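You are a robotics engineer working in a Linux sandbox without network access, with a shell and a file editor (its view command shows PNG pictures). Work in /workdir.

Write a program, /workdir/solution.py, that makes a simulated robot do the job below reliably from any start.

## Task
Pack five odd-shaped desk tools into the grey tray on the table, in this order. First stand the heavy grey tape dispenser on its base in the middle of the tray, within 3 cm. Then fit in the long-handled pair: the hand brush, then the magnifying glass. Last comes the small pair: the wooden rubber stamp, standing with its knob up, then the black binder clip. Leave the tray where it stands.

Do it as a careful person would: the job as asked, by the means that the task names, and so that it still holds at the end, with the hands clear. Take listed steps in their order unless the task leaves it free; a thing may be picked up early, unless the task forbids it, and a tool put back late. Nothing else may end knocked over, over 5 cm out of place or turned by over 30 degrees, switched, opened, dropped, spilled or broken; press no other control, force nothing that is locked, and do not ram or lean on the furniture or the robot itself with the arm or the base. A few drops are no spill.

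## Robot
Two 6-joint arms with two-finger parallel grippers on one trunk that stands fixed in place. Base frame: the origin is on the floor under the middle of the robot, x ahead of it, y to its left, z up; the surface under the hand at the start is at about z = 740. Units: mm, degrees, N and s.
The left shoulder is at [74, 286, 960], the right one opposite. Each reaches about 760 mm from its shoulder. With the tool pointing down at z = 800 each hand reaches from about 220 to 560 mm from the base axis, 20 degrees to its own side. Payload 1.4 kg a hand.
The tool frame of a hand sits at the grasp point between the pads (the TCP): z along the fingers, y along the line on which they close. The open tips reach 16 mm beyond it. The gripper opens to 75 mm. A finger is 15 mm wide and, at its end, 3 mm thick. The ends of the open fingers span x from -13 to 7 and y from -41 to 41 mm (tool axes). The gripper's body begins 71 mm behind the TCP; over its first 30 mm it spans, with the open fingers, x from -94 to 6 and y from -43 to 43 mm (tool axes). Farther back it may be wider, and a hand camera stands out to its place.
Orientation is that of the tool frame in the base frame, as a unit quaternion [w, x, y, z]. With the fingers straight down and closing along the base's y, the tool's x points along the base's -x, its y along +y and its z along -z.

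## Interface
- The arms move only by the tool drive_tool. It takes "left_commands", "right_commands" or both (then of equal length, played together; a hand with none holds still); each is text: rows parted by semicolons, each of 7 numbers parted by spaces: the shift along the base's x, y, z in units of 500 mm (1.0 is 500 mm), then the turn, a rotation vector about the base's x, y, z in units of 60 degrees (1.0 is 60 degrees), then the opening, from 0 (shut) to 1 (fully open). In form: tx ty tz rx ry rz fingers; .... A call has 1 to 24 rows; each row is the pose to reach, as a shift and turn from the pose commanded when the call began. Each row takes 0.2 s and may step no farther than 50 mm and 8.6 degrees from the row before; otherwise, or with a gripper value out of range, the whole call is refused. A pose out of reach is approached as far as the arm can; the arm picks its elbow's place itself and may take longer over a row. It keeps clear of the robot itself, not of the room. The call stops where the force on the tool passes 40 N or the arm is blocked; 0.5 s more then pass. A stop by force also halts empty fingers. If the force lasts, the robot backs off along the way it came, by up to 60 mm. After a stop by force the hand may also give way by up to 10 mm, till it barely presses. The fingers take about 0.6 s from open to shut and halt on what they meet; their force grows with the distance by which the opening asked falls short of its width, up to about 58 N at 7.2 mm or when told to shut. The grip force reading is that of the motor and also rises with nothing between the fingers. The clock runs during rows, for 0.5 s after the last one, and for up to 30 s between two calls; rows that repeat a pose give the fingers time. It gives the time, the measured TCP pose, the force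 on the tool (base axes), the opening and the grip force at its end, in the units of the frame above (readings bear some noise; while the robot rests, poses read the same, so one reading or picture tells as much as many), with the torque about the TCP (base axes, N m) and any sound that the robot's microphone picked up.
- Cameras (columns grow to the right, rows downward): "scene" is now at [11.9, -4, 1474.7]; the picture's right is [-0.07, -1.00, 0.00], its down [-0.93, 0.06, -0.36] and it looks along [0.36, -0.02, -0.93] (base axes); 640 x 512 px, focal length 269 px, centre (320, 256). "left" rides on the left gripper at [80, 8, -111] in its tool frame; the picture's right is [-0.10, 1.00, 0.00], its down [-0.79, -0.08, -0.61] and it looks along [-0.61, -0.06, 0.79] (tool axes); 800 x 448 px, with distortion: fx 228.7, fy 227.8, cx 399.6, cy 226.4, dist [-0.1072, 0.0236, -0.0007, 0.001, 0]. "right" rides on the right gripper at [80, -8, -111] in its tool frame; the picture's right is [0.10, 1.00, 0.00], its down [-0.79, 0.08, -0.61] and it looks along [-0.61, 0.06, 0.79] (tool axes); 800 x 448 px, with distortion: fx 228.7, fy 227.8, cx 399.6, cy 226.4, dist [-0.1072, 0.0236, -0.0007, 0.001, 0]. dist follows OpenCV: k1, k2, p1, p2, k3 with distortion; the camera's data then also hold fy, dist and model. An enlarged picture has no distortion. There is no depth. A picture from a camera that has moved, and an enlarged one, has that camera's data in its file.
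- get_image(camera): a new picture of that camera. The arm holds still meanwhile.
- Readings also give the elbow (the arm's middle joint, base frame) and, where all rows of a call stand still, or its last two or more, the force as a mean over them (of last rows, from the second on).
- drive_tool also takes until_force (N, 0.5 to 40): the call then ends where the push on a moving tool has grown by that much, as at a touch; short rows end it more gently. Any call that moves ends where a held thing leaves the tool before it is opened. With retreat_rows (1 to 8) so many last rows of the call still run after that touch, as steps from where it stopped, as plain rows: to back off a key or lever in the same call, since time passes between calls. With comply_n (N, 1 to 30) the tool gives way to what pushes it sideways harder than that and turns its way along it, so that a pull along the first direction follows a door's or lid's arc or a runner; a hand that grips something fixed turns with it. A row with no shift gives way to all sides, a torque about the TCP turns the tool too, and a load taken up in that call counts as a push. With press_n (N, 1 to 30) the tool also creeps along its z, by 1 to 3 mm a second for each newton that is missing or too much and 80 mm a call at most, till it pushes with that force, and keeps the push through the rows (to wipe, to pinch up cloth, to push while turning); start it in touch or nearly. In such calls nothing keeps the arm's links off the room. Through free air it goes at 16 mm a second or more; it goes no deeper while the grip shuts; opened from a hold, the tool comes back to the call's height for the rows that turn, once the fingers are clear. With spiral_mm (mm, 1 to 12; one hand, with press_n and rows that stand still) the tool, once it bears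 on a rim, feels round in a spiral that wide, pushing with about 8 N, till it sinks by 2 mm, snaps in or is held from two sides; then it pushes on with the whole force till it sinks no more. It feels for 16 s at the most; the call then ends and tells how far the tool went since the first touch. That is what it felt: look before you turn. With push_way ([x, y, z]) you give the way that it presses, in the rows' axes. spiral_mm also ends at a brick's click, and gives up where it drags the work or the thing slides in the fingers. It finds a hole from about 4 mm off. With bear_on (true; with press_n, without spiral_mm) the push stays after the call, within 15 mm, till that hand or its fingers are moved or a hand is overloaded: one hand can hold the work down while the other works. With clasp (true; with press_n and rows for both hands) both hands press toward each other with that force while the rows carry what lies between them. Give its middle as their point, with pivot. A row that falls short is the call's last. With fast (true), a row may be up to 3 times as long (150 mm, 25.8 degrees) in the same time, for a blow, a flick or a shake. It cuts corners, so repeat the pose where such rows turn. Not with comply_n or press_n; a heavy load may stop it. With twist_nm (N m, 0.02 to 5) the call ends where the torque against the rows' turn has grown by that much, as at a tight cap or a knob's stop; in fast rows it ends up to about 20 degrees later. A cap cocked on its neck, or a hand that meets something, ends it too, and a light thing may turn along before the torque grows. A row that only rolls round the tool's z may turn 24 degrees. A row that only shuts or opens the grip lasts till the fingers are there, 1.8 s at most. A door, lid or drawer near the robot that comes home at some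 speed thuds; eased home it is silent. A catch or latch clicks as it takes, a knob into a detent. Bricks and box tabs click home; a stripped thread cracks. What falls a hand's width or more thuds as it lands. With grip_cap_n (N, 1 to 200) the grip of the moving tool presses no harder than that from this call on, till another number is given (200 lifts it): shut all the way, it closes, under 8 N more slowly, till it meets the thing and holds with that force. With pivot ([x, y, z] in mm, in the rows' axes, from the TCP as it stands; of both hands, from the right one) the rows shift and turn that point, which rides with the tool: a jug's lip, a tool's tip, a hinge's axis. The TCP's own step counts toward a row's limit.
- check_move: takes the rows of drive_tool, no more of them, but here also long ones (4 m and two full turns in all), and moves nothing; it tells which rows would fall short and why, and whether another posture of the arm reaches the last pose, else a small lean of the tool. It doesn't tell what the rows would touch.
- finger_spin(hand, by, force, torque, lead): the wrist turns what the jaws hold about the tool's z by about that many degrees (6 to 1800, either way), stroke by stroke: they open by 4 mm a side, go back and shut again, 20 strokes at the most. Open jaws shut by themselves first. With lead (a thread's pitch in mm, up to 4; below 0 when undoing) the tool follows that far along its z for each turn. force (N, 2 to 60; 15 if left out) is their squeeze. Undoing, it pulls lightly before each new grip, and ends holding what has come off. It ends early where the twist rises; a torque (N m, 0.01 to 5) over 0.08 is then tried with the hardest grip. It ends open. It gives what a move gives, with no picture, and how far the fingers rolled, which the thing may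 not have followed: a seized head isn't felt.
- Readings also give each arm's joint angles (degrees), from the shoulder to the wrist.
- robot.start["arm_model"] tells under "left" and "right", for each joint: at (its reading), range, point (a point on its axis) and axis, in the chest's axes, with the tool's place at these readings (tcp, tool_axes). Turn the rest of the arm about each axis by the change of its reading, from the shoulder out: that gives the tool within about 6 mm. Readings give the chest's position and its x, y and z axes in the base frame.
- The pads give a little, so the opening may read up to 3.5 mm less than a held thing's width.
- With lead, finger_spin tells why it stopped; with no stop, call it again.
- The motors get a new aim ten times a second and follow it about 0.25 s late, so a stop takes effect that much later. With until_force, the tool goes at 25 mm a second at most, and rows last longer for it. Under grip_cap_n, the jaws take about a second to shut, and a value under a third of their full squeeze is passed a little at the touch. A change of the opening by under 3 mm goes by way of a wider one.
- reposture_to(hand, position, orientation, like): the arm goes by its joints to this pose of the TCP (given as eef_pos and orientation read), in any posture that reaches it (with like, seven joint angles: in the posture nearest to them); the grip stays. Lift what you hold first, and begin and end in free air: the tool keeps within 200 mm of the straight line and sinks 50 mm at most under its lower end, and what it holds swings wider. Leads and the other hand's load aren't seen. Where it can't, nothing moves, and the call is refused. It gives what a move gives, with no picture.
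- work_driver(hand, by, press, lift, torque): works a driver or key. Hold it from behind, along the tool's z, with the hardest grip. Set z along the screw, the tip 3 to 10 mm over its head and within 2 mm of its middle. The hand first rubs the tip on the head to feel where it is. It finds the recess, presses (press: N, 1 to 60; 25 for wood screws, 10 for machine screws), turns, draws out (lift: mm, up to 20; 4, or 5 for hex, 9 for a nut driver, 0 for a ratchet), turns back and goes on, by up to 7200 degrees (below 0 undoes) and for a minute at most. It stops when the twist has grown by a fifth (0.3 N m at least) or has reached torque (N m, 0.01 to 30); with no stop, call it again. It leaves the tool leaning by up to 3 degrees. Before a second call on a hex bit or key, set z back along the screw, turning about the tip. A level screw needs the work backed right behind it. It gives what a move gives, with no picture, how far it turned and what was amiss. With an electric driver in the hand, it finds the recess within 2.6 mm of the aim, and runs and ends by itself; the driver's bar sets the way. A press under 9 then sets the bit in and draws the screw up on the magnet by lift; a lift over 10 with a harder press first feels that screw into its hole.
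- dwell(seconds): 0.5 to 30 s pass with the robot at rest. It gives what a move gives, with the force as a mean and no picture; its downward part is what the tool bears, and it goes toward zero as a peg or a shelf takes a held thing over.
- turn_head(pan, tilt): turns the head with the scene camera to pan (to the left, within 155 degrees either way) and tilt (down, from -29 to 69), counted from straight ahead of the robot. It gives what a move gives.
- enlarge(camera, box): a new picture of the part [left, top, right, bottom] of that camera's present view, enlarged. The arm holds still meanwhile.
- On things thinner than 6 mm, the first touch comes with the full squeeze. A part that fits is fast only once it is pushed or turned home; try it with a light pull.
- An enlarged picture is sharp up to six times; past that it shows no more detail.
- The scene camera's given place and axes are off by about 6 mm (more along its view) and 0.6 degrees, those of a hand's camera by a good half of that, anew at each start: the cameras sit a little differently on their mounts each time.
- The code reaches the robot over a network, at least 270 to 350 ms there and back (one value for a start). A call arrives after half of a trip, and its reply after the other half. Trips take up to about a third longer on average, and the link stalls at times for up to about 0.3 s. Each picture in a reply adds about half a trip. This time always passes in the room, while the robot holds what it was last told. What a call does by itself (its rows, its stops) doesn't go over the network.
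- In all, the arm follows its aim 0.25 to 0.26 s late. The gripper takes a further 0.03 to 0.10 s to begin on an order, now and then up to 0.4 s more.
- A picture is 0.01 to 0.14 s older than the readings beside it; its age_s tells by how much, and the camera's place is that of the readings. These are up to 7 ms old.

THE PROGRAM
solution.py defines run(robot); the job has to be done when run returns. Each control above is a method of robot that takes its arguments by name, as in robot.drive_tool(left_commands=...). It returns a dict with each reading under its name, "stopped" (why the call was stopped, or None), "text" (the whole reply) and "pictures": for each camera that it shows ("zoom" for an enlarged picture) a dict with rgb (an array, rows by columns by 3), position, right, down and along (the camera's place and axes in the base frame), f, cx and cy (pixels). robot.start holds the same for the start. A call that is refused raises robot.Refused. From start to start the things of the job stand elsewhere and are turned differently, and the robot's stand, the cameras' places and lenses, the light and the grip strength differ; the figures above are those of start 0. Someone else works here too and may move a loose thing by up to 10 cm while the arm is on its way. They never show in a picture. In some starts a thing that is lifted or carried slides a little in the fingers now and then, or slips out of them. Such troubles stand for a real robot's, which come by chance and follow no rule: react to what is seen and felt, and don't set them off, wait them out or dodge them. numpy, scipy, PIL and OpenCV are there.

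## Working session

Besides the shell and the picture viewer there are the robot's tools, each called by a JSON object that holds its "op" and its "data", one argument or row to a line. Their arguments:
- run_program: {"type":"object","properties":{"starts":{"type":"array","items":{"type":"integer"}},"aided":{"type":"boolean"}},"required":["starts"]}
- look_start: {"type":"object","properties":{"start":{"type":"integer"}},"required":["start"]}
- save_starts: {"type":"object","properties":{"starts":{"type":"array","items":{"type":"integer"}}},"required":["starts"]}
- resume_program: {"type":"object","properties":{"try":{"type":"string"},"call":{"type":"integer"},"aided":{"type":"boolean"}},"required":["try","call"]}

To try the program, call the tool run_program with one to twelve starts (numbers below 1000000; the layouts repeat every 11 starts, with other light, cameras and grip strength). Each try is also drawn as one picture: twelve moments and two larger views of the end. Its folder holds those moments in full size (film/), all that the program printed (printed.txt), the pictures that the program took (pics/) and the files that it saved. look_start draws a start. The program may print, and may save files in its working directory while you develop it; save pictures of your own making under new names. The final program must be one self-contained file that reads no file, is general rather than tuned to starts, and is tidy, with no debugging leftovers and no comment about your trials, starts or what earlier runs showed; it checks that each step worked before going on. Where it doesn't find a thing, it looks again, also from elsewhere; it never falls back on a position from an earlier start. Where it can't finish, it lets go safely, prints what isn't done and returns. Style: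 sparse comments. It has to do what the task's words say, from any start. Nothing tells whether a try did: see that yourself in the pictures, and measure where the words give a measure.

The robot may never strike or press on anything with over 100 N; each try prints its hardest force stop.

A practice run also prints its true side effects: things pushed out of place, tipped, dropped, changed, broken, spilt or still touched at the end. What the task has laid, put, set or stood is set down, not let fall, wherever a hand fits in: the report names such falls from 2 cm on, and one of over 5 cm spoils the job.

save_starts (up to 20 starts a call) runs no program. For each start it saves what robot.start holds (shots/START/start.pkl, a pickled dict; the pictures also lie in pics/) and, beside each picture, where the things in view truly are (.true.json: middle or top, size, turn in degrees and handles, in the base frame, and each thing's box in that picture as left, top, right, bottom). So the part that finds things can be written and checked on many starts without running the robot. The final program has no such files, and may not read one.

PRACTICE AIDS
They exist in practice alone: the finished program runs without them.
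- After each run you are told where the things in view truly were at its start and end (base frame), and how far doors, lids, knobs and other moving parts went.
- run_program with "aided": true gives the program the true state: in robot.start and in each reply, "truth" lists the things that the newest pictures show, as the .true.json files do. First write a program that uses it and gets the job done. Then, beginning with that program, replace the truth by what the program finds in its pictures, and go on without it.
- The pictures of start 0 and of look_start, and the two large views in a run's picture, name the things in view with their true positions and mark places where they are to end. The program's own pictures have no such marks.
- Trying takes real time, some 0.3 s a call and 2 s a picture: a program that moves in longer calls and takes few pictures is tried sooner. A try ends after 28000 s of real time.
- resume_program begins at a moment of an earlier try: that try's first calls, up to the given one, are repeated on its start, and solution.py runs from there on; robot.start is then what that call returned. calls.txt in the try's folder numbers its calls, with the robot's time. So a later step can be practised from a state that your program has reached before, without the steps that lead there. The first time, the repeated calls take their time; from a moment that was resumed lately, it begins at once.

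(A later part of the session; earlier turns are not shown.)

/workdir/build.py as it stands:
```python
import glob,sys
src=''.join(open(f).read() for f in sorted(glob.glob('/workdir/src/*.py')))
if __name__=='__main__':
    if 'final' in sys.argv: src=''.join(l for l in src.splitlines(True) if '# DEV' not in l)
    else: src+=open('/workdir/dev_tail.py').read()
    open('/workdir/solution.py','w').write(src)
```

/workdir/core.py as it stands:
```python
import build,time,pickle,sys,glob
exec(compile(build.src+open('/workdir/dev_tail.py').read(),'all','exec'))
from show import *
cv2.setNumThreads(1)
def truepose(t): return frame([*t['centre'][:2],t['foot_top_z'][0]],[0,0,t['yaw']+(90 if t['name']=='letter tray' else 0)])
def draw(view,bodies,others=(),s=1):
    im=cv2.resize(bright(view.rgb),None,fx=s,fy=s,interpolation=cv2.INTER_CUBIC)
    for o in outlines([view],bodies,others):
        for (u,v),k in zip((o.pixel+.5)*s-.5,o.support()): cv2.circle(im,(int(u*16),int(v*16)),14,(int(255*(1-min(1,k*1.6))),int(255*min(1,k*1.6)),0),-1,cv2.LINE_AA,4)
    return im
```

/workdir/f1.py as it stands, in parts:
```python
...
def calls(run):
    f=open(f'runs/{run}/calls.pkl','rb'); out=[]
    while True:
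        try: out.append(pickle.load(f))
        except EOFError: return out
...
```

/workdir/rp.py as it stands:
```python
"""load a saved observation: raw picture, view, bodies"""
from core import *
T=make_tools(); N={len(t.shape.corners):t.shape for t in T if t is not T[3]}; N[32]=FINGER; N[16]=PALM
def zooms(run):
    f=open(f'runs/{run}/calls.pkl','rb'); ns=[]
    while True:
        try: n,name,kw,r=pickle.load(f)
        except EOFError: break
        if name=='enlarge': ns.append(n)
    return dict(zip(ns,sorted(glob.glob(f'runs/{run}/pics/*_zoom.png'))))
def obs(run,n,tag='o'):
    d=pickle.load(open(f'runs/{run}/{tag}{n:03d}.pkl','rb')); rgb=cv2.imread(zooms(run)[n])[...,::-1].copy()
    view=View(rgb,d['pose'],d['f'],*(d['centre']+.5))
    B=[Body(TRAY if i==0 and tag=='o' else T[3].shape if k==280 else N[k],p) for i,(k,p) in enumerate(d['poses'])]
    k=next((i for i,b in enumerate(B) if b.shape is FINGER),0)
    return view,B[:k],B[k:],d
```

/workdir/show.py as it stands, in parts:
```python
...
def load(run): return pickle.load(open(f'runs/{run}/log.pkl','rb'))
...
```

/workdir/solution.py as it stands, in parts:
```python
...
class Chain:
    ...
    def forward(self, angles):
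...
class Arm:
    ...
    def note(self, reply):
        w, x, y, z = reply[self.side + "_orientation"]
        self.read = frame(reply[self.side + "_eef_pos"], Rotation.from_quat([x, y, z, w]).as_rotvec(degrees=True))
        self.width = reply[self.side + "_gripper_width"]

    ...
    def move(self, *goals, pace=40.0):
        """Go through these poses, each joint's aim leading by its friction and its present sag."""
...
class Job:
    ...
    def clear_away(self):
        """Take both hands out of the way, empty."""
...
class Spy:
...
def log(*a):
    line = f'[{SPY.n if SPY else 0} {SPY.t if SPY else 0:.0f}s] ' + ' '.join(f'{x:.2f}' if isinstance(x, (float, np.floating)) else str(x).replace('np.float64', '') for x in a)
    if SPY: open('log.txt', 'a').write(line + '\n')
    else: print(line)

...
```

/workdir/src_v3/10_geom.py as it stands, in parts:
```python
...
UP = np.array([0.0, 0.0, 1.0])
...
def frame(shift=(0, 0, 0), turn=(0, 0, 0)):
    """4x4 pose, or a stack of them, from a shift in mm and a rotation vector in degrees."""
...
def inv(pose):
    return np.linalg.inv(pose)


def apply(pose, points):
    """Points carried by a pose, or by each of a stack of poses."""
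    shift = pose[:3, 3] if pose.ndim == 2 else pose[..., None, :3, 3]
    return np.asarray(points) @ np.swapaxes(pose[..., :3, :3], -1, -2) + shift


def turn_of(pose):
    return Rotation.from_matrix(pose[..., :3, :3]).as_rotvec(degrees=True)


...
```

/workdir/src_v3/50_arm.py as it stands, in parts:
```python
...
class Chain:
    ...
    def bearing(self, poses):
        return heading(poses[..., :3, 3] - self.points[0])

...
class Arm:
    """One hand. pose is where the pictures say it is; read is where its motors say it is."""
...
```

{"op": "run_program", "data": {
  "starts": [65,54,63],
  "aided": true
}}

```text
start 65: the program ran to its end; ended at 161 s after 107 calls; force stops 4, the hardest at 40 N; side effects: none; picture: runs/018_start65/film.png
truly, at the start (base frame, mm): tape dispenser middle [552.0, -267.0, 776.0], turned -90.0 degrees; letter tray top [460.0, -33.0, 744.0], turned -90.0 degrees; hand brush middle [438.0, 145.0, 779.0], turned 0.0 degrees; magnifying glass middle [554.0, 304.0, 749.0], turned 43.0 degrees; rubber stamp middle [478.0, -255.0, 779.0], turned -95.0 degrees; binder clip middle [373.0, -298.0, 748.0], turned -176.0 degrees; letter tray middle [460.0, -33.0, 772.0], turned -90.0 degrees; left box latch middle [734.0, -163.0, 876.0], turned to 120.0 degrees (shut 0.0, open 120.0); storage box middle [734.0, -348.0, 822.0], turned -90.0 degrees
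truly, at the end (base frame, mm): tape dispenser middle [552.0, -270.0, 776.0], turned -91.0 degrees; letter tray top [454.0, -67.0, 744.0], turned -91.0 degrees; hand brush middle [432.0, 90.0, 758.0], turned -4.0 degrees; magnifying glass middle [554.0, 304.0, 749.0], turned 43.0 degrees; rubber stamp middle [478.0, -255.0, 779.0], turned -95.0 degrees; binder clip middle [373.0, -298.0, 748.0], turned -176.0 degrees
truly, parts that move: left box latch turns from 0 (shut) to 120 (open) degrees: 120 at the start, 120 to 120 on the way, 120 at the end; pink notebook cover turns from 0 (shut) to 185 (open) degrees: -0 at the start, -0 to -0 on the way, -0 at the end; flowered notebook cover turns from 0 (shut) to 185 (open) degrees: -0 at the start, -0 to -0 on the way, -0 at the end; lilac notebook cover turns from 0 (shut) to 185 (open) degrees: -0 at the start, -0 to -0 on the way, -0 at the end; four-sticker case lid turns from 0 (shut) to 175 (open) degrees: -0 at the start, -0 to -0 on the way, -0 at the end; three-sticker case lid turns from 0 (shut) to 175 (open) degrees: -0 at the start, -0 to -0 on the way, -0 at the end

start 54: the program ran to its end; ended at 160 s after 107 calls; force stops 2, the hardest at 40 N; side effects: letter tray was pushed out of place; picture: runs/018_start54/film.png
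truly, at the start (base frame, mm): tape dispenser middle [552.0, -267.0, 776.0], turned -90.0 degrees; letter tray top [460.0, -33.0, 744.0], turned -90.0 degrees; hand brush middle [438.0, 145.0, 779.0], turned 0.0 degrees; magnifying glass middle [554.0, 304.0, 749.0], turned 43.0 degrees; rubber stamp middle [478.0, -255.0, 779.0], turned -95.0 degrees; binder clip middle [373.0, -298.0, 748.0], turned -176.0 degrees; letter tray middle [460.0, -33.0, 772.0], turned -90.0 degrees
truly, at the end (base frame, mm): tape dispenser middle [553.0, -277.0, 776.0], turned -87.0 degrees; letter tray top [433.0, -87.0, 744.0], turned -80.0 degrees; hand brush middle [422.0, 120.0, 758.0], turned -3.0 degrees; magnifying glass middle [559.0, 301.0, 749.0], turned 46.0 degrees; rubber stamp middle [478.0, -255.0, 779.0], turned -95.0 degrees; binder clip middle [373.0, -298.0, 748.0], turned -176.0 degrees
truly, parts that move: pink notebook cover turns from 0 (shut) to 185 (open) degrees: -0 at the start, -0 to -0 on the way, -0 at the end; flowered notebook cover turns from 0 (shut) to 185 (open) degrees: -0 at the start, -0 to -0 on the way, -0 at the end; lilac notebook cover turns from 0 (shut) to 185 (open) degrees: -0 at the start, -0 to -0 on the way, -0 at the end; four-sticker case lid turns from 0 (shut) to 175 (open) degrees: -0 at the start, -0 to -0 on the way, -0 at the end; left box latch turns from 0 (shut) to 120 (open) degrees: 120 at the start, 120 to 120 on the way, 120 at the end

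start 63: the program ran to its end; ended at 161 s after 106 calls; force stops 0; side effects: none; picture: runs/018_start63/film.png
truly, at the start (base frame, mm): tape dispenser middle [441.0, -243.0, 776.0], turned -90.0 degrees; letter tray top [410.0, 17.0, 744.0], turned -90.0 degrees; hand brush middle [390.0, 197.0, 779.0], turned -3.0 degrees; magnifying glass middle [451.0, 363.0, 749.0], turned 24.0 degrees; rubber stamp middle [355.0, -185.0, 779.0], turned 84.0 degrees; binder clip middle [332.0, -276.0, 748.0], turned -2.0 degrees; letter tray middle [410.0, 17.0, 772.0], turned -90.0 degrees; pink notebook cover middle [654.0, 137.0, 785.0], turned to -0.0 degrees (shut 0.0, open 185.0); pink notebook middle [654.0, 139.0, 771.0], turned 4.0 degrees; right box latch middle [684.0, -483.0, 876.0], turned to 120.0 degrees (shut 0.0, open 120.0)
truly, at the end (base frame, mm): tape dispenser middle [441.0, -243.0, 776.0], turned -90.0 degrees; letter tray top [395.0, 61.0, 744.0], turned -93.0 degrees; hand brush middle [396.0, 296.0, 770.0], turned -5.0 degrees; magnifying glass middle [451.0, 363.0, 749.0], turned 24.0 degrees; rubber stamp middle [355.0, -185.0, 779.0], turned 84.0 degrees; binder clip middle [332.0, -276.0, 748.0], turned -2.0 degrees
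truly, parts that move: pink notebook cover turns from 0 (shut) to 185 (open) degrees: -0 at the start, -0 to -0 on the way, -0 at the end; right box latch turns from 0 (shut) to 120 (open) degrees: 120 at the start, 120 to 120 on the way, 120 at the end; flowered notebook cover turns from 0 (shut) to 185 (open) degrees: -0 at the start, -0 to -0 on the way, -0 at the end; lilac notebook cover turns from 0 (shut) to 185 (open) degrees: -0 at the start, -0 to -0 on the way, -0 at the end; four-sticker case lid turns from 0 (shut) to 175 (open) degrees: -0 at the start, -0 to -0 on the way, -0 at the end; left box latch turns from 0 (shut) to 120 (open) degrees: 120 at the start, 120 to 120 on the way, 120 at the end; white notebook cover turns from 0 (shut) to 185 (open) degrees: -0 at the start, -0 to -0 on the way, -0 at the end
```

```bash
cd /workdir; for s in 65 54 63; do grep -E "sway" runs/018_start$s/log.txt | sed 's/  */ /g' | cut -c1-260; done; grep check runs/018_start65/log.txt | cut -c1-1200
```

```text
[12 21s] sway left (552, 279, 880) [-0.7 72.6 27.9 75.3 89.2 41.6] dz [24. 45.8 51.7 -9. -6.9 -6.8 -6.6 -6.5 -6.5 0. ] dx [-23.2 25. 30.2 -11.6 -5.9 -5.9 -5.8 -5.8 -5.6 0. ] ptp [ 0.5 4.9 8.5 11.8 1.9 2.1]
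[22 35s] sway left (560, 299, 830) [-2. 74.2 33.5 65.5 88.5 38.6] dz [12.7 -0.2 -0.2 -0.2 -0.2 -0.2 -0.2 -0.1 -0.1 0. ] dx [ 9.8 -0.9 -1. -1. -1.1 -0.9 -0.6 -0.4 -0.2 0. ] ptp [0.1 1.7 0.4 1.6 0.1 0.1]
[32 49s] sway left (500, 300, 880) [ 0. 51.1 51.9 75.9 90.9 0.3] dz [1.2 0.1 0. 0. 0. 0. 0. 0. 0. 0. ] dx [-1.7 0.2 0.4 0.3 0.3 0.2 0.2 0.1 0.1 0. ] ptp [0.2 0.2 0.4 0.7 0.1 0. ]
[42 65s] sway left (489, 14, 917) [27.2 74.1 25.9 68.4 90.9 27.6] dz [18.1 -0.6 -0.5 -0.4 -0.3 -0.3 -0.2 -0.1 -0.1 0. ] dx [6.1 0. 0. 0. 0. 0. 0. 0. 0. 0. ] ptp [0.1 0.2 4.5 2.6 0.1 0.2]
[52 79s] sway left (400, 0, 917) [38.2 55.5 33.8 77.3 90.2 38.4] dz [ 1.3 -0.1 -0.1 -0.1 -0.1 -0.1 -0.1 -0.1 -0.1 0. ] dx [1.4 0.7 0.6 0.6 0.5 0.4 0.3 0.3 0.2 0. ] ptp [0.1 0.4 0.7 0.5 0.2 0.2]
[64 101s] sway right (520, 100, 880) [19.4 71.4 28.3 82.7 89. 61.8] dz [-0.5 0. 0. 0. 0. 0. 0. 0. 0. 0. ] dx [-1.7 -0.3 -0.3 -0.3 -0.2 -0.2 -0.1 -0.1 -0.1 0. ] ptp [0.1 0.5 1.2 0.6 0.1 0.1]
[74 114s] sway right (520, 100, 860) [19. 73.8 27. 82.1 90.1 61.1] dz [ 4.2 4.4 4.5 4.5 4.5 4.6 4.6 -0.1 0. 0. ] dx [ 3.6 3.9 4. 4.1 4.1 4.2 4.2 -0.2 -0.1 0. ] ptp [0.1 0.4 1.7 0.5 0.1 0.1]
[84 129s] sway right (492, 131, 880) [19.6 63.9 29.8 83.4 90.1 19.6] dz [-1.3 -1.1 -0.9 -0.8 -0.6 -0.5 -0.4 -0.2 -0.1 0. ] dx [-0.6 -0.5 -0.5 -0.4 -0.4 -0.4 -0.3 -0.3 -0.2 0. ] ptp [0. 0.7 1.6 0.9 0.1 0. ]
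[94 143s] sway right (489, 14, 917) [31.2 78.5 28. 83. 90. 31.4] dz [0.9 0.4 0.4 0.2 0.2 0.1 0.1 0.1 0. 0. ] dx [0.3 0. 0. 0. 0. 0. 0. 0. 0. 0. ] ptp [0.1 0.1 0.3 0.2 0. 0.1]
[104 157s] sway right (400, 0, 917) [38.1 57.2 34.1 85.2 90.4 38. ] dz [ 0.4 -0.1 0. 0. 0. -0.1 0. 0. 0. 0. ] dx [0.6 0.2 0.1 0.1 0.1 0.1 0.1 0.1 0.1 0. ] ptp [0.1 0.2 0.4 0.3 0.1 0.1]
[12 20s] sway left (552, 279, 880) [-0.7 72. 28. 75.4 88.9 41.2] dz [53.6 66.3 30.1 6.8 -0.3 -0.3 -0.2 -0.1 0. 0. ] dx [-6.9 29.5 23.6 2.5 -0.1 0. 0. 0. 0. 0. ] ptp [ 0.2 4.3 7.3 11.1 1.4 2.5]
[22 33s] sway left (560, 299, 830) [-2.1 75.5 30.8 65. 89.3 38.7] dz [14.8 -0.1 -0.1 -0.1 -0.1 0. 0. 0. 0. 0. ] dx [14.1 -0.1 0. 0. 0. 0. 0. 0. 0. 0. ] ptp [0.2 0.6 3.1 0.5 0.4 0.2]
[32 48s] sway left (500, 300, 880) [-3.4 61.9 38.4 74.7 83.4 -2.6] dz [-0.5 -0.2 -0.3 -0.2 -0.2 -0.2 -0.1 -0.1 -0.1 0. ] dx [1. 0.5 0.3 0.3 0.2 0.2 0.1 0.1 0. 0. ] ptp [0.1 0.5 0.8 0.3 0. 0.1]
[42 63s] sway left (489, 14, 917) [29.7 67.2 42. 60.6 97.8 27.8] dz [0.6 0.1 0.1 0. 0. 0. 0. 0. 0. 0. ] dx [0.7 0.2 0.2 0.1 0.1 0.1 0.1 0.1 0.1 0. ] ptp [0.1 0.3 0.5 0.4 0.2 0.1]
[52 77s] sway left (400, 0, 917) [36.8 54.7 54.4 59. 93.5 39.2] dz [ 0.5 -0.3 -0.2 -0.2 -0.2 -0.1 -0.1 0. 0. 0. ] dx [1.7 1. 0.9 0.8 0.7 0.6 0.5 0.2 0.1 0. ] ptp [0.1 0.2 0.2 0.1 0.1 0.2]
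[64 99s] sway right (520, 100, 880) [19.1 72.1 26.2 82.9 89.9 61.3] dz [ 0.3 -0.2 -0.1 -0.1 -0.1 -0.1 0. 0. 0. 0. ] dx [-0.6 -0.3 -0.2 -0.2 -0.1 -0.1 -0.1 -0.1 0. 0. ] ptp [0. 0.2 0.5 0.4 0.1 0. ]
[74 112s] sway right (520, 100, 860) [18.9 73.7 25. 82. 90. 61.1] dz [-1.1 0.2 0.2 0.2 0.2 0.1 0.1 0.1 0. 0. ] dx [-1.4 -0.3 -0.2 -0.2 -0.2 -0.2 -0.1 -0.1 -0.1 0. ] ptp [0. 0.4 0.5 0.5 0. 0. ]
[84 127s] sway right (492, 131, 880) [19.7 64.2 30.1 83.7 90.2 19.8] dz [ 0.5 -0.8 -0.7 -0.6 -0.5 -0.4 -0.3 -0.2 -0.1 0. ] dx [ 1.4 -0.3 -0.2 -0.2 -0.1 -0.1 -0.1 0. 0. 0. ] ptp [0.1 0.4 0.9 0.4 0.1 0.1]
[94 141s] sway right (489, 14, 917) [31.1 80.6 23.7 82. 89.9 31.1] dz [0.9 0. 0. 0. 0. 0. 0. 0. 0. 0. ] dx [ 0.2 -0.2 -0.2 -0.1 -0.1 -0.1 -0.1 -0.1 -0.1 0. ] ptp [0. 0.4 1. 0.6 0.1 0. ]
[104 155s] sway right (400, 0, 917) [38. 56.7 35.8 85.8 90.6 38.1] dz [-0.1 -0.4 -0.4 -0.3 -0.3 -0.2 -0.2 -0.1 -0.1 0. ] dx [0.6 0. 0. 0. 0. 0. 0. 0. 0. 0. ] ptp [0. 0.2 0.3 0.3 0.1 0. ]
[12 20s] sway left (552, 279, 880) [-0.9 73.8 27.4 85.5 89. 41.2] dz [-1.7 0.2 0.2 0.2 0.2 0.1 0.1 0.1 0. 0. ] dx [-1.9 -0.1 -0.1 -0.1 0. 0. 0. 0. 0. 0. ] ptp [0.1 0.7 1.9 0.9 0.1 0.1]
[22 34s] sway left (560, 299, 830) [-3. 78.6 26.3 86.1 90.5 39.3] dz [0.6 0.4 0.3 0.3 0.2 0.2 0.1 0.1 0. 0. ] dx [0.7 0.4 0.4 0.4 0.3 0.3 0.2 0.2 0. 0. ] ptp [0.1 0.3 0.6 0.4 0.1 0.1]
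[32 49s] sway left (500, 300, 880) [-0.1 54.1 48.8 77.8 89.7 -0.3] dz [-0.6 -0.4 -0.4 -0.3 -0.3 -0.2 -0.2 -0.1 -0.1 0. ] dx [-0.6 -0.3 -0.3 -0.3 -0.3 -0.3 -0.3 -0.3 -0.3 0. ] ptp [0.1 0.1 0.3 0.2 0.1 0.1]
[42 64s] sway left (489, 14, 917) [31.2 79.8 26.6 85.9 90. 31.6] dz [0.3 0. 0. 0. 0. 0. 0. 0. 0. 0. ] dx [0.2 0.1 0. 0. 0. 0. 0. 0. 0. 0. ] ptp [0.1 0.5 1. 0.6 0.2 0. ]
[52 79s] sway left (400, 0, 917) [37.9 57. 34.2 87. 89.9 37.6] dz [-1.6 -0.8 -0.7 -0.6 -0.5 -0.4 -0.3 -0.2 -0.1 0. ] dx [0.4 0. 0. 0.1 0.1 0.1 0.1 0. 0. 0. ] ptp [0.1 0.3 0.6 0.4 0.1 0.1]
[63 100s] sway right (520, 100, 880) [19.2 74. 24.8 87.3 90. 60.9] dz [-19. -8.9 0.1 0. 0. 0. 0. 0. 0. 0. ] dx [-21.4 -9.2 0.3 0.2 0.2 0.2 0.1 0.1 0.1 0. ] ptp [0.1 1.9 1.8 3. 0.4 0.1]
[73 113s] sway right (520, 100, 860) [19.1 72.5 23. 84.6 90.4 61. ] dz [ 0.9 -0.1 -0.1 -0.1 -0.1 0. 0. 0. 0. 0. ] dx [0.7 0.2 0.2 0.2 0.1 0.1 0.1 0.1 0. 0. ] ptp [0. 0.6 0.8 0.7 0.1 0.2]
[83 128s] sway right (492, 131, 880) [19.4 66.2 33.7 86.2 89.1 19.8] dz [-1.2 -1.3 -1.1 -1. -0.8 -0.8 -0.6 -0.5 -0.3 0. ] dx [ 1.2 -0.3 -0.3 -0.2 -0.2 -0.2 -0.2 -0.2 -0.2 0. ] ptp [0. 0.2 0.7 0.7 0. 0. ]
[93 142s] sway right (489, 14, 917) [30.8 79.7 25.4 87.3 91.2 31.1] dz [0.9 0.6 0.5 0.4 0.4 0.2 0.2 0.1 0. 0. ] dx [0.8 0.4 0.3 0.3 0.3 0.1 0.1 0.1 0.1 0. ] ptp [0.1 0.5 1.1 0.6 0. 0.1]
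[103 157s] sway right (400, 0, 917) [38.3 57.1 36.1 86.3 88.6 38.3] dz [-2.3 -1.3 -1.1 -1. -0.8 -0.8 -0.6 -0.4 -0.3 0. ] dx [-1.2 -0.5 -0.4 -0.4 -0.3 -0.3 -0.2 -0.2 -0.1 0. ] ptp [0. 0.4 0.9 0.4 0.1 0. ]
[106 161s] check {'stopped': None, 'text': 'every row is in reach', 'every row is in reach': '', 'truth': [{'name': 'tape dispenser', 'centre': [552.0, -270.0, 776.0], 'size': [150.0, 58.0, 72.0], 'yaw': -91.0, 'tilt': 0, 'foot_top_z': [740.0, 812.0]}, {'name': 'letter tray', 'top': [454.0, -67.0, 744.0], 'size': [240.0, 330.0], 'yaw': -91.0}, {'name': 'hand brush', 'centre': [432.0, 90.0, 758.0], 'size': [284.0, 36.0, 78.0], 'yaw': -4.0, 'tilt': 90, 'foot_top_z': [740.0, 776.0], 'handles': [[346.0, 72.0, 758.0]]}, {'name': 'magnifying glass', 'centre': [554.0, 304.0, 749.0], 'size': [190.0, 83.0, 18.0], 'yaw': 43.0, 'tilt': 0, 'foot_top_z': [740.0, 758.0], 'handles': [[519.0, 272.0, 749.0]]}, {'name': 'rubber stamp', 'centre': [478.0, -255.0, 779.0], 'size': [62.0, 32.0, 78.0], 'yaw': -95.0, 'tilt': 0, 'foot_top_z': [740.0, 818.0], 'handles': [[478.0, -255.0, 801.0]]}, {'name': 'binder clip', 'centre': [373.0, -298.0, 748.0], 'size': [32.0, 53.0, 17.0], 'yaw': -176.0, 'tilt': 0, 'foot_top_z': [740.0, 757.0]}]}
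[107 161s] check {'stopped': None, 'text': "right hand would fall short: row 3 (row 3: the arm would meet the robot's body; short by 15.0 mm and 0.0 degrees; another posture of the arm reaches the last pose)", 'right hand would fall short': "row 3 (row 3: the arm would meet the robot's body; short by 15.0 mm and 0.0 degrees; another posture of the arm reaches the last pose)", 'truth': [{'name': 'tape dispenser', 'centre': [552.0, -270.0, 776.0], 'size': [150.0, 58.0, 72.0], 'yaw': -91.0, 'tilt': 0, 'foot_top_z': [740.0, 812.0]}, {'name': 'letter tray', 'top': [454.0, -67.0, 744.0], 'size': [240.0, 330.0], 'yaw': -91.0}, {'name': 'hand brush', 'centre': [432.0, 90.0, 758.0], 'size': [284.0, 36.0, 78.0], 'yaw': -4.0, 'tilt': 90, 'foot_top_z': [740.0, 776.0], 'handles': [[346.0, 72.0, 758.0]]}, {'name': 'magnifying glass', 'centre': [554.0, 304.0, 749.0], 'size': [190.0, 83.0, 18.0], 'yaw': 43.0, 'tilt': 0, 'foot_top_z': [740.0, 758.0], 'handles': [[519.0, 272.0, 749.0]]}, {'name': 'rubber stamp', 'centre': [478.0, -255.0, 779.0], 'size': [62.0, 32.0, 78.0], 'yaw': -95.0, 'tilt': 0, 'foot_top_z': [740.0, 818.0], 'handles': [[478.0, -255.0, 801.0]]}, {'name': 'binder clip', 'centre': [
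```

```bash
cd /workdir; for s in 63 65; do grep -vE "sway|check" runs/018_start$s/log.txt | sed 's/  */ /g' | cut -c1-200; done
```

```text
[1 3s] move l [200.1 520.2 960. ] left [ 2.3 -0.5 1.2] [-0.2 -0.5 -0.1] sag [ 0.1 0.1 -0.4 0.2 -0.5 0. ]
[2 4s] move r [ 199.9 -519.8 960. ] left [ 1.6 -1.8 -0.2] [0.1 0.1 0. ] sag [ 0. 0.7 -0.7 0.1 0. 0. ]
[3 8s] move l [552. 279. 880.] left [26.9 3.2 69.2] [ 1.1 -6.7 -0.1] sag [ 0.1 0.7 -2.1 1.2 0.5 0.1]
[13 22s] move l [560. 299. 830.] left [47.6 2. 52.3] [ 0.1 -11. -0.1] sag [-0.1 0.4 -0.9 0.6 -0.2 -0.2]
[23 36s] move l [500. 300. 880.] left [0.7 0.3 1. ] [ 0.3 -0.7 0.2] sag [ 0.1 -0.2 -0.4 -0.2 0.2 0.2]
[33 52s] move l [489. 14. 917.] left [ 60.8 -36.7 148.2] [ -6.4 -10.5 -0.5] sag [-0. 0.4 -1.2 0.8 0.1 -0.1]
[43 66s] move l [400. 0. 917.] left [-6.7 3.7 -0.8] [1.1 1.4 0.2] sag [ 0.1 -0.2 0.2 -0.3 -0. 0.3]
[53 83s] move l [200.1 520.2 960. ] left [2.1 0.3 2.9] [ 0.1 -0.3 -0.6] sag [ 0.2 -0.1 -0.3 0.1 -0.3 -0.2]
[54 87s] move r [ 520. -100. 880.] left [21.4 6.3 62.1] [ 2.1 -5.8 -0.3] sag [-0.1 -0.2 0.6 -0.6 -0.1 0.3]
[64 101s] move r [ 520. -100. 860.] left [-2. 0.6 22.6] [ 0.2 0.5 -0.1] sag [-0.2 2.2 2.4 2.1 -0.9 0.4]
[74 115s] move r [ 492. -131. 880.] left [17. 3.9 30.4] [ 1.3 -6.1 0.5] sag [-0.1 -0.1 -1.1 1.1 -0. -0.1]
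[84 130s] move r [489. -14. 917.] left [ 58. 42. 142.4] [ 7.3 -10. 0.1] sag [ 0.2 0.5 -0. -0.6 -1.3 0.3]
[94 144s] move r [400. 0. 917.] left [ 0.8 -7.7 7.3] [-1.4 -0.6 -0. ] sag [-0.1 -0. -1.2 0.4 0.1 -0.1]
[104 160s] move r [ 199.9 -519.8 960. ] left [ 1.2 2.3 -1.3] [ 0.3 -0.2 0.5] sag [ 0.2 -0.3 -0. 0. -0.2 -0.2]
[1 3s] move l [200.1 520.1 960. ] left [ 1.2 -3.2 0.5] [-0.6 -0.3 -0. ] sag [ 0.2 -0.2 0. 0.4 -0.6 0.2]
[2 6s] move r [ 199.9 -519.9 960. ] left [1.4 2.2 1.8] [ 0.2 -0.5 0.1] sag [ 0.2 -0.3 -0.1 0.4 -0.5 0.1]
[3 9s] move l [552. 279. 880.] left [-16.9 4.6 68.6] [ 0.7 4.2 -0.2] sag [-0.1 1.7 -2.5 11.4 0.1 -0.2]
[5 12s] STOPPED stopped (left hand): the force on the tool passed its limit at 40 N (the readings are from after the stop); the commanded pose is now the measured one
[6 13s] STOPPED stopped (left hand): the force on the tool passed its limit at 40 N (the readings are from after the stop); the commanded pose is now the measured one
[13 22s] STOPPED stopped in row 2 (left hand): the force on the tool passed its limit at 40 N (the readings are from after the stop); the commanded pose is now the measured one
[23 37s] move l [500. 300. 880.] left [ 1.9 -2.2 -7.7] [-0.9 1. -0.2] sag [-0.1 0.6 -1.8 -0.4 -1. -0.4]
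[33 52s] STOPPED stopped in row 11 (left hand): the force on the tool passed its limit at 40 N (the readings are from after the stop); the commanded pose is now the measured one
[43 67s] move l [400. 0. 917.] left [-39.5 32.7 -14. ] [ 8.2 10.7 -0.2] sag [-0.1 1.2 -2.8 9.4 -0.2 -0.3]
[53 83s] move l [200.1 520.1 960. ] left [19.4 17.2 -5.6] [ 5.4 -5. 0.1] sag [ 0.4 -0.1 -1.5 1.5 -0.6 0.3]
[54 84s] move l [200.1 520.1 960. ] left [-1.7 1.3 -0.4] [0.2 0.2 0.2] sag [ 0.1 -0.1 -1.4 1.4 -0.2 0.3]
[55 88s] move r [ 520. -100. 880.] left [10.7 -2.5 56.3] [-0.1 -2.5 0.5] sag [-0.1 1.5 -3. 4. 0.4 -0.5]
[65 102s] move r [ 520. -100. 860.] left [ 7.4 3.6 52.8] [ 1. -2.7 0.1] sag [-0.1 0.5 -1.6 4.6 0.3 -0.4]
[75 117s] move r [ 492. -131. 880.] left [-11.6 -4.8 2.2] [-0.9 2.7 -0. ] sag [-0.1 0. -1.9 3.3 0.1 -0.4]
[85 130s] move r [489. -14. 917.] left [ 52.6 31.4 147.5] [ 4.9 -8.1 0.2] sag [-0.2 1.6 -2.6 3.7 0.1 -0.4]
[95 145s] move r [400. 0. 917.] left [-12.5 -9.3 2. ] [-1.8 3. -0.1] sag [-0.3 1. -1.8 1.5 -0.3 -0.5]
[105 161s] move r [ 199.9 -519.9 960. ] left [ 2.6 2.6 -1.9] [-0.2 -0.3 0.3] sag [ 0.4 0.5 -0.8 0.4 -0.3 -0.1]
```

View /workdir/runs/018_start63/film.png

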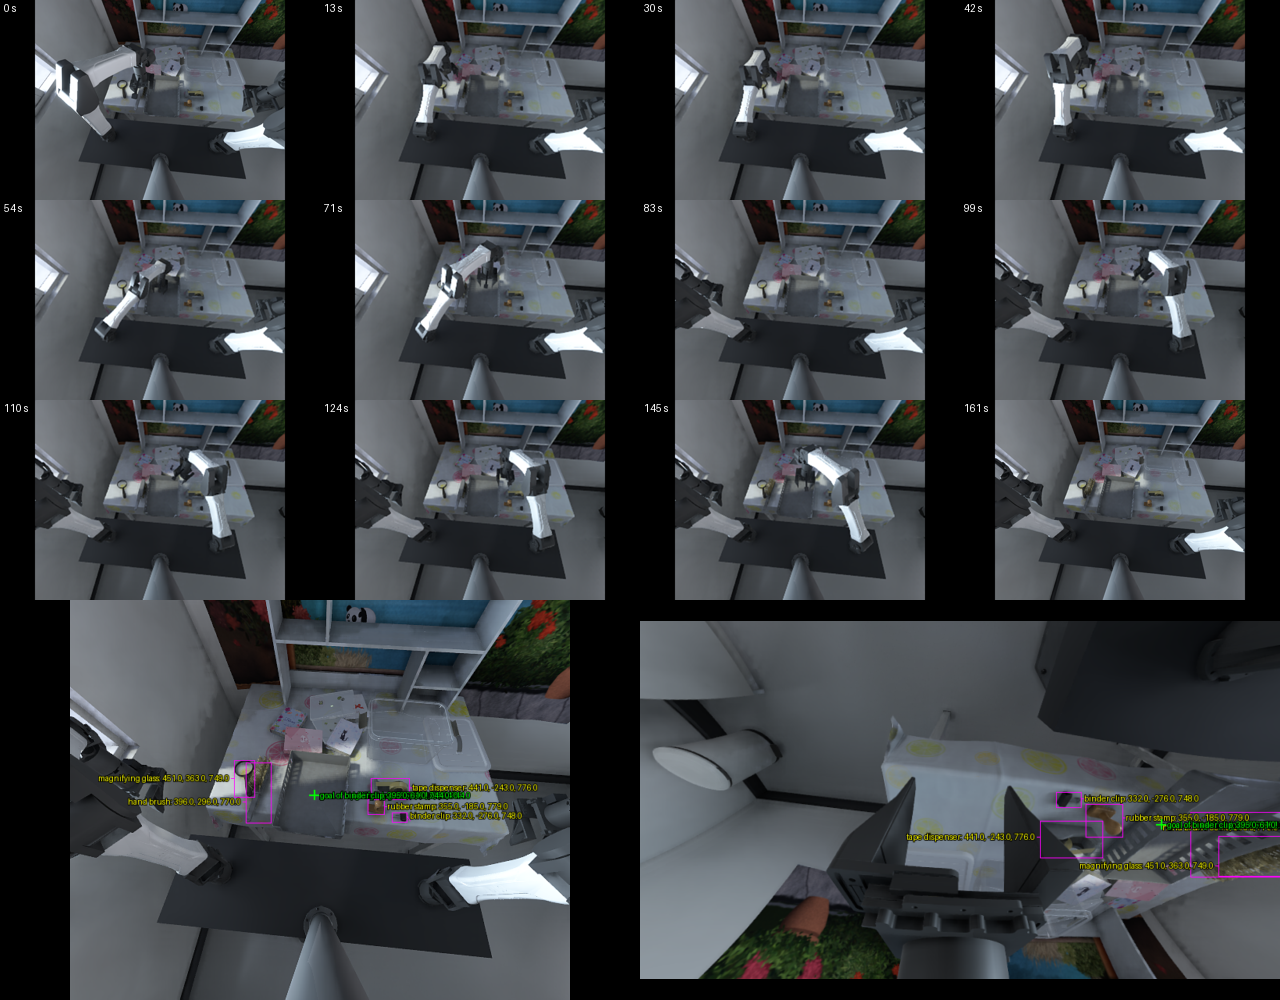

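```bash
cd /workdir; python - <<'E'
import pickle,numpy as np
np.set_printoptions(precision=1,suppress=True,linewidth=200)
for s in (65,54):
  f=open(f'runs/018_start{s}/calls.pkl','rb')
  while True:
    try: n,name,kw,r=pickle.load(f)
    except EOFError: break
    if n==0: print(r['chest position'],r['head pan, tilt'])
    if 3<=n<=7 or n in (13,14,23,33,34,43,44,45,53): print(n,r['t'],r['left_eef_pos'],r['left_joint angles'],r['left_ft_force'],r['left_wrist_torque'],r['left_elbow'])
    if n in (55,56,65,66): print(n,r['t'],'R',r['right_eef_pos'],r['right_joint angles'],r['right_ft_force'],r['right_wrist_torque'],r['right_elbow'])
E
```

```text
[-0.0, 0.1, 960.0] [13.0, 66.9]
3 9.2 [568.9, 274.4, 811.4] [-0.7, 72.8, 0.0, 27.5, 75.5, 89.2, 41.6] [-16.2, -0.7, -2.7] [-0.05, -1.24, -0.04] [332.0, 303.1, 1038.1]
4 10.7 [617.1, 274.5, 833.2] [-0.7, 72.3, 0.0, 24.1, 67.3, 88.7, 40.4] [-22.3, 1.8, 1.0] [-0.13, -3.39, -0.12] [331.0, 303.1, 1040.0]
5 11.7 [622.3, 275.4, 839.1] [-1.1, 69.6, 0.0, 28.7, 63.4, 87.4, 39.7] [-14.9, -0.2, -3.4] [0.03, 0.28, -0.06] [327.0, 304.8, 1052.0]
6 12.8 [580.5, 275.5, 778.4] [-1.2, 73.9, 0.0, 33.0, 66.4, 87.5, 39.6] [-12.1, 0.1, -2.9] [-0.02, 0.07, -0.01] [334.0, 306.0, 1033.1]
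7 14.2 [586.2, 275.3, 780.5] [-1.2, 74.4, 0.0, 31.6, 66.2, 87.5, 39.6] [4.4, 0.9, -2.8] [-0.01, 0.04, 0.0] [334.0, 306.0, 1030.9]
13 22.5 [580.6, 286.2, 772.4] [-2.0, 74.1, 0.0, 33.7, 65.4, 88.5, 38.6] [-12.7, -1.3, 2.1] [0.24, 0.31, -0.04] [333.9, 309.1, 1032.0]
14 23.9 [569.9, 285.3, 759.5] [-1.9, 76.0, 0.0, 33.1, 67.1, 88.5, 38.6] [13.4, 0.1, -1.4] [0.02, 0.15, -0.03] [335.9, 308.8, 1023.9]
23 37.0 [498.1, 302.2, 887.7] [0.0, 51.1, 0.0, 51.9, 75.9, 90.9, 0.3] [11.9, -0.2, 0.6] [0.05, 0.06, 0.09] [285.8, 300.0, 1125.9]
33 52.5 [528.6, 39.0, 805.7] [27.2, 73.6, 0.0, 26.8, 67.8, 90.9, 27.6] [-20.9, 10.6, -2.5] [-0.05, 0.03, -0.12] [303.2, 174.9, 1033.9]
34 54.3 [522.5, 43.2, 787.0] [27.1, 74.1, 0.0, 30.1, 66.0, 90.9, 27.3] [10.1, -5.7, -1.6] [0.03, 0.07, -0.03] [304.1, 174.8, 1032.1]
43 67.0 [439.5, -32.7, 931.0] [38.2, 55.5, 0.0, 33.7, 77.4, 90.2, 38.4] [5.6, -3.8, -1.8] [-0.48, -0.67, -0.08] [247.1, 153.2, 1109.1]
44 68.3 [438.8, -31.9, 929.6] [38.2, 55.6, 0.0, 33.9, 77.5, 90.1, 38.4] [4.9, -3.7, -0.4] [-0.49, -0.71, -0.04] [247.1, 153.2, 1109.1]
45 69.7 [438.7, -31.9, 929.6] [38.2, 55.6, 0.0, 33.9, 77.5, 90.1, 38.4] [4.7, -3.6, -1.2] [-0.5, -0.76, -0.04] [247.1, 153.2, 1109.1]
53 83.3 [180.7, 502.9, 965.6] [-50.6, 4.5, 0.0, 104.5, 78.4, 90.4, -50.6] [-2.2, -5.2, -3.0] [0.02, -0.08, 0.09] [85.9, 331.0, 1223.1]
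55 88.4 R [509.3, -97.5, 823.7] [19.4, 71.3, 0.0, 28.4, 82.6, 89.1, 61.8] [-2.6, -0.6, -1.6] [0.08, -0.32, 0.06] [314.9, -209.9, 1045.1]
56 89.7 R [510.7, -97.0, 824.2] [19.4, 71.4, 0.0, 28.2, 82.5, 89.1, 61.8] [-10.0, -5.3, -0.8] [0.14, -0.4, 0.0] [315.1, -210.0, 1044.2]
65 101.9 R [512.6, -103.6, 807.2] [19.0, 73.8, 0.0, 27.1, 82.0, 90.1, 61.1] [-11.5, -4.1, -1.3] [0.21, -0.55, 0.02] [318.9, -211.1, 1033.7]
66 103.3 R [512.9, -103.6, 807.4] [19.0, 73.8, 0.0, 27.1, 82.0, 90.1, 61.1] [-10.0, -3.0, -1.6] [0.2, -0.48, -0.02] [318.9, -211.1, 1033.7]
[0.0, 0.0, 960.0] [12.0, 65.1]
3 8.1 [569.4, 274.3, 816.4] [-0.7, 72.2, 0.0, 27.7, 75.5, 88.8, 41.2] [-15.4, 0.5, -3.1] [0.01, -1.23, -0.08] [331.0, 303.2, 1040.9]
4 9.6 [605.8, 274.5, 829.1] [-0.7, 70.7, 0.0, 27.9, 67.4, 88.5, 40.1] [-26.4, 1.2, -0.4] [-0.05, -3.19, -0.14] [328.9, 303.1, 1046.9]
5 11.0 [599.9, 273.3, 792.9] [-0.8, 73.2, 0.0, 31.1, 64.1, 87.6, 38.9] [-10.0, 0.2, -4.5] [0.0, -0.06, -0.07] [332.9, 304.2, 1035.8]
6 12.1 [578.8, 273.6, 769.6] [-0.9, 74.1, 0.0, 34.5, 64.9, 87.6, 38.8] [13.8, 0.8, -1.4] [-0.01, 0.03, 0.01] [333.9, 303.9, 1032.1]
7 13.4 [576.2, 273.4, 762.5] [-0.9, 74.8, 0.0, 34.8, 64.7, 87.6, 38.8] [13.1, 0.7, -1.8] [0.03, 0.07, -0.04] [335.1, 304.1, 1029.0]
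13 21.4 [590.8, 289.6, 772.5] [-2.1, 75.4, 0.0, 31.0, 64.9, 89.2, 38.8] [-9.8, -2.6, 6.0] [0.2, 0.18, -0.03] [335.1, 309.9, 1027.0]
14 22.7 [576.6, 289.3, 757.6] [-2.2, 76.0, 0.0, 33.3, 65.3, 89.0, 38.8] [-37.3, -3.6, 5.6] [0.26, 0.12, -0.05] [336.1, 310.1, 1024.1]
23 35.7 [541.9, 311.8, 856.8] [-3.5, 61.7, 0.0, 38.8, 74.4, 83.3, -2.6] [14.2, 0.4, -0.4] [0.06, -0.04, 0.03] [311.8, 315.0, 1085.0]
33 50.6 [511.9, 45.0, 793.6] [29.7, 67.3, 0.0, 41.9, 60.7, 97.8, 27.8] [-9.5, 6.8, 6.0] [0.23, 0.08, -0.11] [289.1, 169.9, 1062.1]
34 51.9 [511.4, 45.1, 793.1] [29.7, 67.5, 0.0, 41.7, 60.9, 97.8, 27.8] [-6.7, 5.0, 5.5] [0.14, 0.06, -0.11] [288.8, 169.0, 1061.1]
43 64.6 [452.2, -15.6, 845.4] [36.8, 54.9, 0.0, 54.1, 59.3, 93.5, 39.3] [12.7, -4.3, -1.1] [0.19, 0.02, 0.01] [249.1, 159.0, 1112.2]
44 66.0 [451.5, -15.8, 844.6] [36.8, 54.9, 0.0, 54.2, 59.2, 93.3, 39.3] [7.5, -1.6, -0.9] [0.11, -0.09, 0.01] [249.1, 158.1, 1112.0]
45 67.3 [451.4, -15.9, 844.7] [36.8, 54.9, 0.0, 54.2, 59.2, 93.3, 39.3] [6.8, 0.2, -1.1] [0.11, -0.08, 0.02] [249.1, 158.1, 1112.0]
53 81.0 [312.6, 535.1, 1000.3] [-45.4, 19.4, 0.0, 76.3, 80.0, 74.2, -45.6] [-4.0, -7.3, -4.2] [0.03, -0.01, 0.05] [136.0, 377.0, 1208.8]
55 86.7 R [516.2, -100.7, 825.6] [19.1, 71.5, 0.0, 27.3, 82.3, 90.0, 61.4] [-12.2, -5.8, -1.9] [0.18, -0.55, 0.05] [315.0, -211.1, 1043.9]
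56 88.0 R [516.5, -100.7, 825.1] [19.1, 71.6, 0.0, 27.2, 82.2, 90.0, 61.4] [-10.3, -4.6, -0.5] [0.15, -0.56, 0.02] [316.0, -211.1, 1043.0]
65 100.2 R [520.7, -101.3, 816.6] [18.9, 73.3, 0.0, 25.7, 81.7, 90.0, 61.1] [-12.5, -4.5, 0.2] [0.27, -0.69, -0.02] [318.0, -211.2, 1036.1]
66 101.5 R [521.8, -100.7, 817.9] [18.9, 73.3, 0.0, 25.4, 81.6, 90.0, 61.1] [-8.2, -3.5, -1.4] [0.24, -0.71, -0.01] [318.0, -211.2, 1036.1]
```

View /workdir/runs/018_start65/film.png

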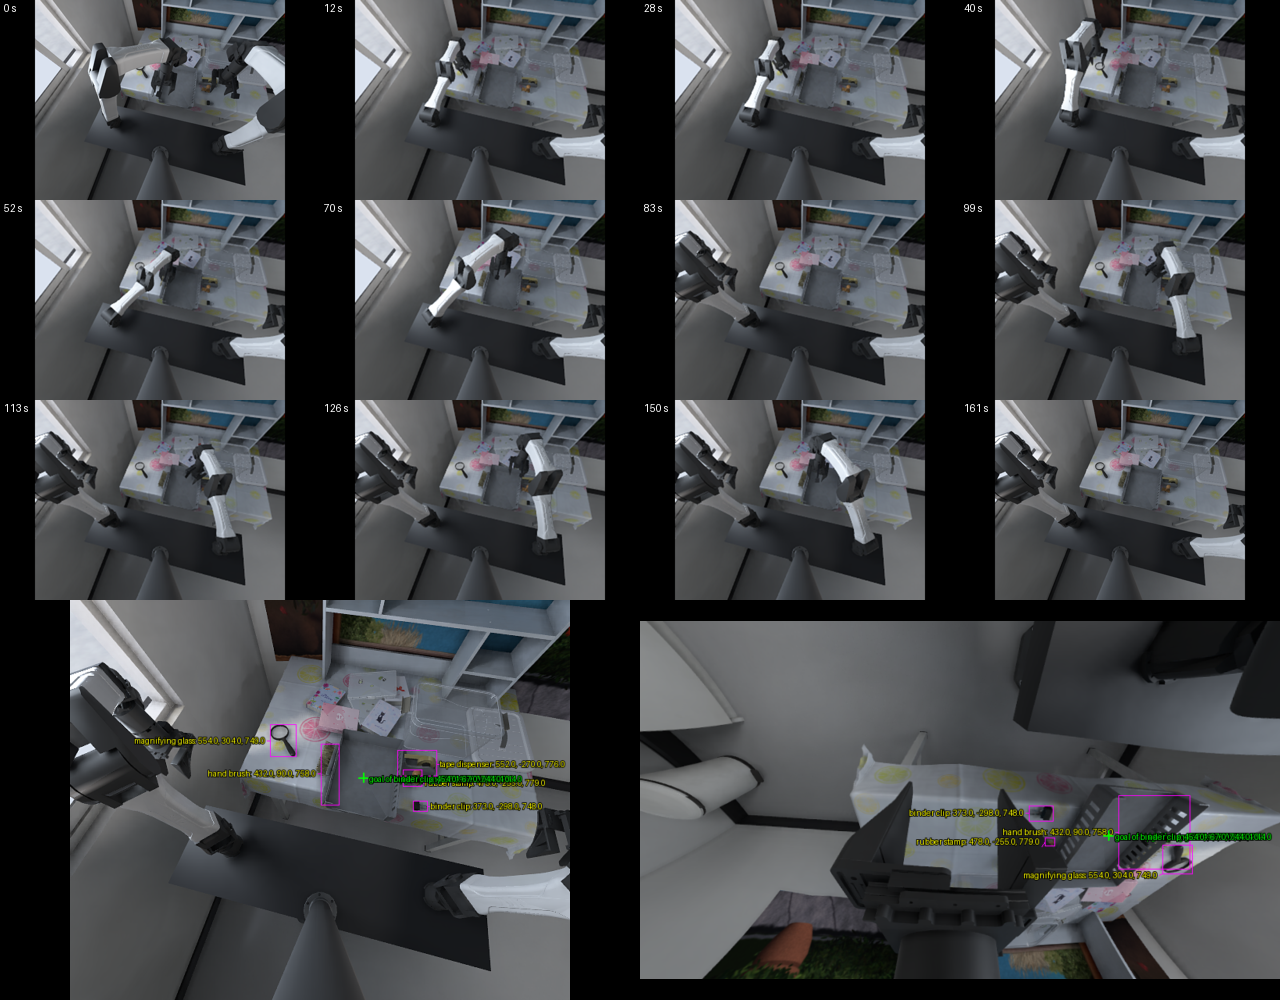

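```bash
cd /workdir; export OMP_NUM_THREADS=1 OPENBLAS_NUM_THREADS=1; cat > e4.py <<'E'
from rp import *
O=pickle.load(open('err.pkl','rb'))
class R: start=pickle.load(open('shots/0/start.pkl','rb'))
arms={s:Arm(R,s) for s in ('left','right')}
for run in sorted({o['run'] for o in O},key=lambda r:int(r[-2:])%11):
    s=f'{run} L{int(run[-2:])%11:2d}'
    for side in arms:
        Q=[o for o in O if o['run']==run and o['side']==side and o['read'][2,3]<930 and not o['held'] and o['share']>.3]
        E=np.array([apply(frame(turn=-arms[side].chain.bearing(o['read'])*UP),turn_of(o['pose']@inv(o['read']))) for o in Q])
        A=np.array([o['ang'] for o in O if o['run']==run and o['side']==side and o['read'][2,3]<930])
        s+=f' | {side[0]} err {E.mean(0)} sd {E.std(0)[1]:.1f} j3min {A[:,2].min():.0f} j4max {A[:,3].max():.0f}'
    print(s)
E
python e4.py
```

```text
017_start55 L 0 | l err [-0.6  1.2  1.1] sd 0.4 j3min 59 j4max 67 | r err [ 1.6 -0.4  3. ] sd 0.2 j3min 46 j4max 73
014_start44 L 0 | l err [-0.9  1.3  1.6] sd 0.6 j3min 70 j4max 73 | r err [ 1.9 -0.5  3.4] sd 0.7 j3min 29 j4max 85
014_start45 L 1 | l err [ 1.9 -0.5  0.1] sd 0.1 j3min 33 j4max 85 | r err [-1.9  2.7  0.1] sd 0.3 j3min 62 j4max 71
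017_start56 L 1 | l err [ 1.9 -0.5 -0.5] sd 0.2 j3min 65 j4max 65 | r err [-2.3  2.8  0.2] sd 0.4 j3min 56 j4max 72
017_start57 L 2 | l err [ 0.7  0.6 -3.3] sd 0.6 j3min 72 j4max 69 | r err [-1.   4.7  4. ] sd 0.2 j3min 55 j4max 71
014_start46 L 2 | l err [ 0.1  0.7 -2.4] sd 0.6 j3min 81 j4max 66 | r err [-0.2  4.5  4. ] sd 0.5 j3min 64 j4max 67
017_start58 L 3 | l err [ 0.4 -2.2 -1.4] sd 0.5 j3min 68 j4max 64 | r err [-1.5  0.6  0.4] sd 0.4 j3min 38 j4max 67
017_start59 L 4 | l err [ 0.3 -1.7  0. ] sd 0.3 j3min 60 j4max 65 | r err [-0.1  2.2  4.3] sd 0.5 j3min 44 j4max 77
014_start48 L 4 | l err [ 0.6 -1.3  0.3] sd 0.2 j3min 82 j4max 68 | r err [-0.1  2.5  4.4] sd 0.2 j3min 48 j4max 73
017_start60 L 5 | l err [ 0.1 -0.2 -0.9] sd 0.3 j3min 92 j4max 64 | r err [ 1.  -2.3 -3.3] sd 0.6 j3min 50 j4max 81
014_start49 L 5 | l err [ 0.5 -0.1 -0.3] sd 0.3 j3min 90 j4max 66 | r err [ 1.3 -2.  -3.2] sd 0.8 j3min 44 j4max 85
017_start61 L 6 | l err [ 3.  -0.3 -3.2] sd 0.2 j3min 36 j4max 72 | r err [-0.4  4.  -0.8] sd 0.3 j3min 37 j4max 81
017_start62 L 7 | l err [0.2 3.9 1.1] sd 0.2 j3min 37 j4max 73 | r err [0.1 1.8 1.3] sd 0.4 j3min 42 j4max 67
017_start63 L 8 | l err [0.9 0.7 1.6] sd 0.2 j3min 72 j4max 61 | r err [ 0.  -3.2 -0.1] sd 0.3 j3min 35 j4max 74
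017_start64 L 9 | l err [-1.7 -1.8 -0.3] sd 1.0 j3min 24 j4max 84 | r err [-1.4 -0.7  0.9] sd 0.7 j3min 52 j4max 77
017_start65 L10 | l err [-1.1  6.3  2.3] sd 1.4 j3min 38 j4max 70 | r err [-1.4  2.1 -0.9] sd 0.2 j3min 46 j4max 70
014_start54 L10 | l err [-0.2  6.8  3. ] sd 1.7 j3min 48 j4max 78 | r err [-1.7  2.4 -0.1] sd 0.6 j3min 32 j4max 83
```

```bash
cd /workdir; export OMP_NUM_THREADS=1 OPENBLAS_NUM_THREADS=1; cat > x_sway.py <<'E'

def run(robot):
    robot = Spy(robot); job = Job(robot); job.clear_away()
    for arm, s in zip(job.arms[:1], (1,)):
        for q in [(-1, 55, 47, 70, 89, 40), (-1, 55, 47, 60, 89, 40), (-1, 55, 47, 50, 89, 40), (-1, 55, 47, 70, 89, 0), (33, 55, 38, 70, 95, 26), (33, 55, 38, 60, 95, 26), (33, 45, 58, 70, 95, 26), (10, 35, 70, 70, 95, 26), (-1, 55, 47, 70, 89, 80)]:
            goal = arm.chain.forward(np.array([q], float))[0][0]
            if goal[2, 3] < 865: log('skip', q, goal[:3, 3]); continue
            with suppress(Trouble):
                arm.move(frame((-80, 0, 0)) @ goal); arm.move(goal)
            P = [arm.read[:3, 3]]; J = [arm.angles]; T = []
            for k in range(6):
                r = robot.dwell(seconds=0.5); arm.note(r); P.append(arm.read[:3, 3]); J.append(arm.angles); T.append(np.linalg.norm(r[arm.side + '_wrist_torque']) * 10)
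            P = np.array(P); log('sway', q, P[-1], 'dz', P[:, 2] - P[-1, 2], 'dx', P[:, 0] - P[-1, 0], 'ptp', np.ptp(J, axis=0), max(T))
        job.clear_away()
E
python build.py; cat x_sway.py >> solution.py
```

```text
(no output)
```

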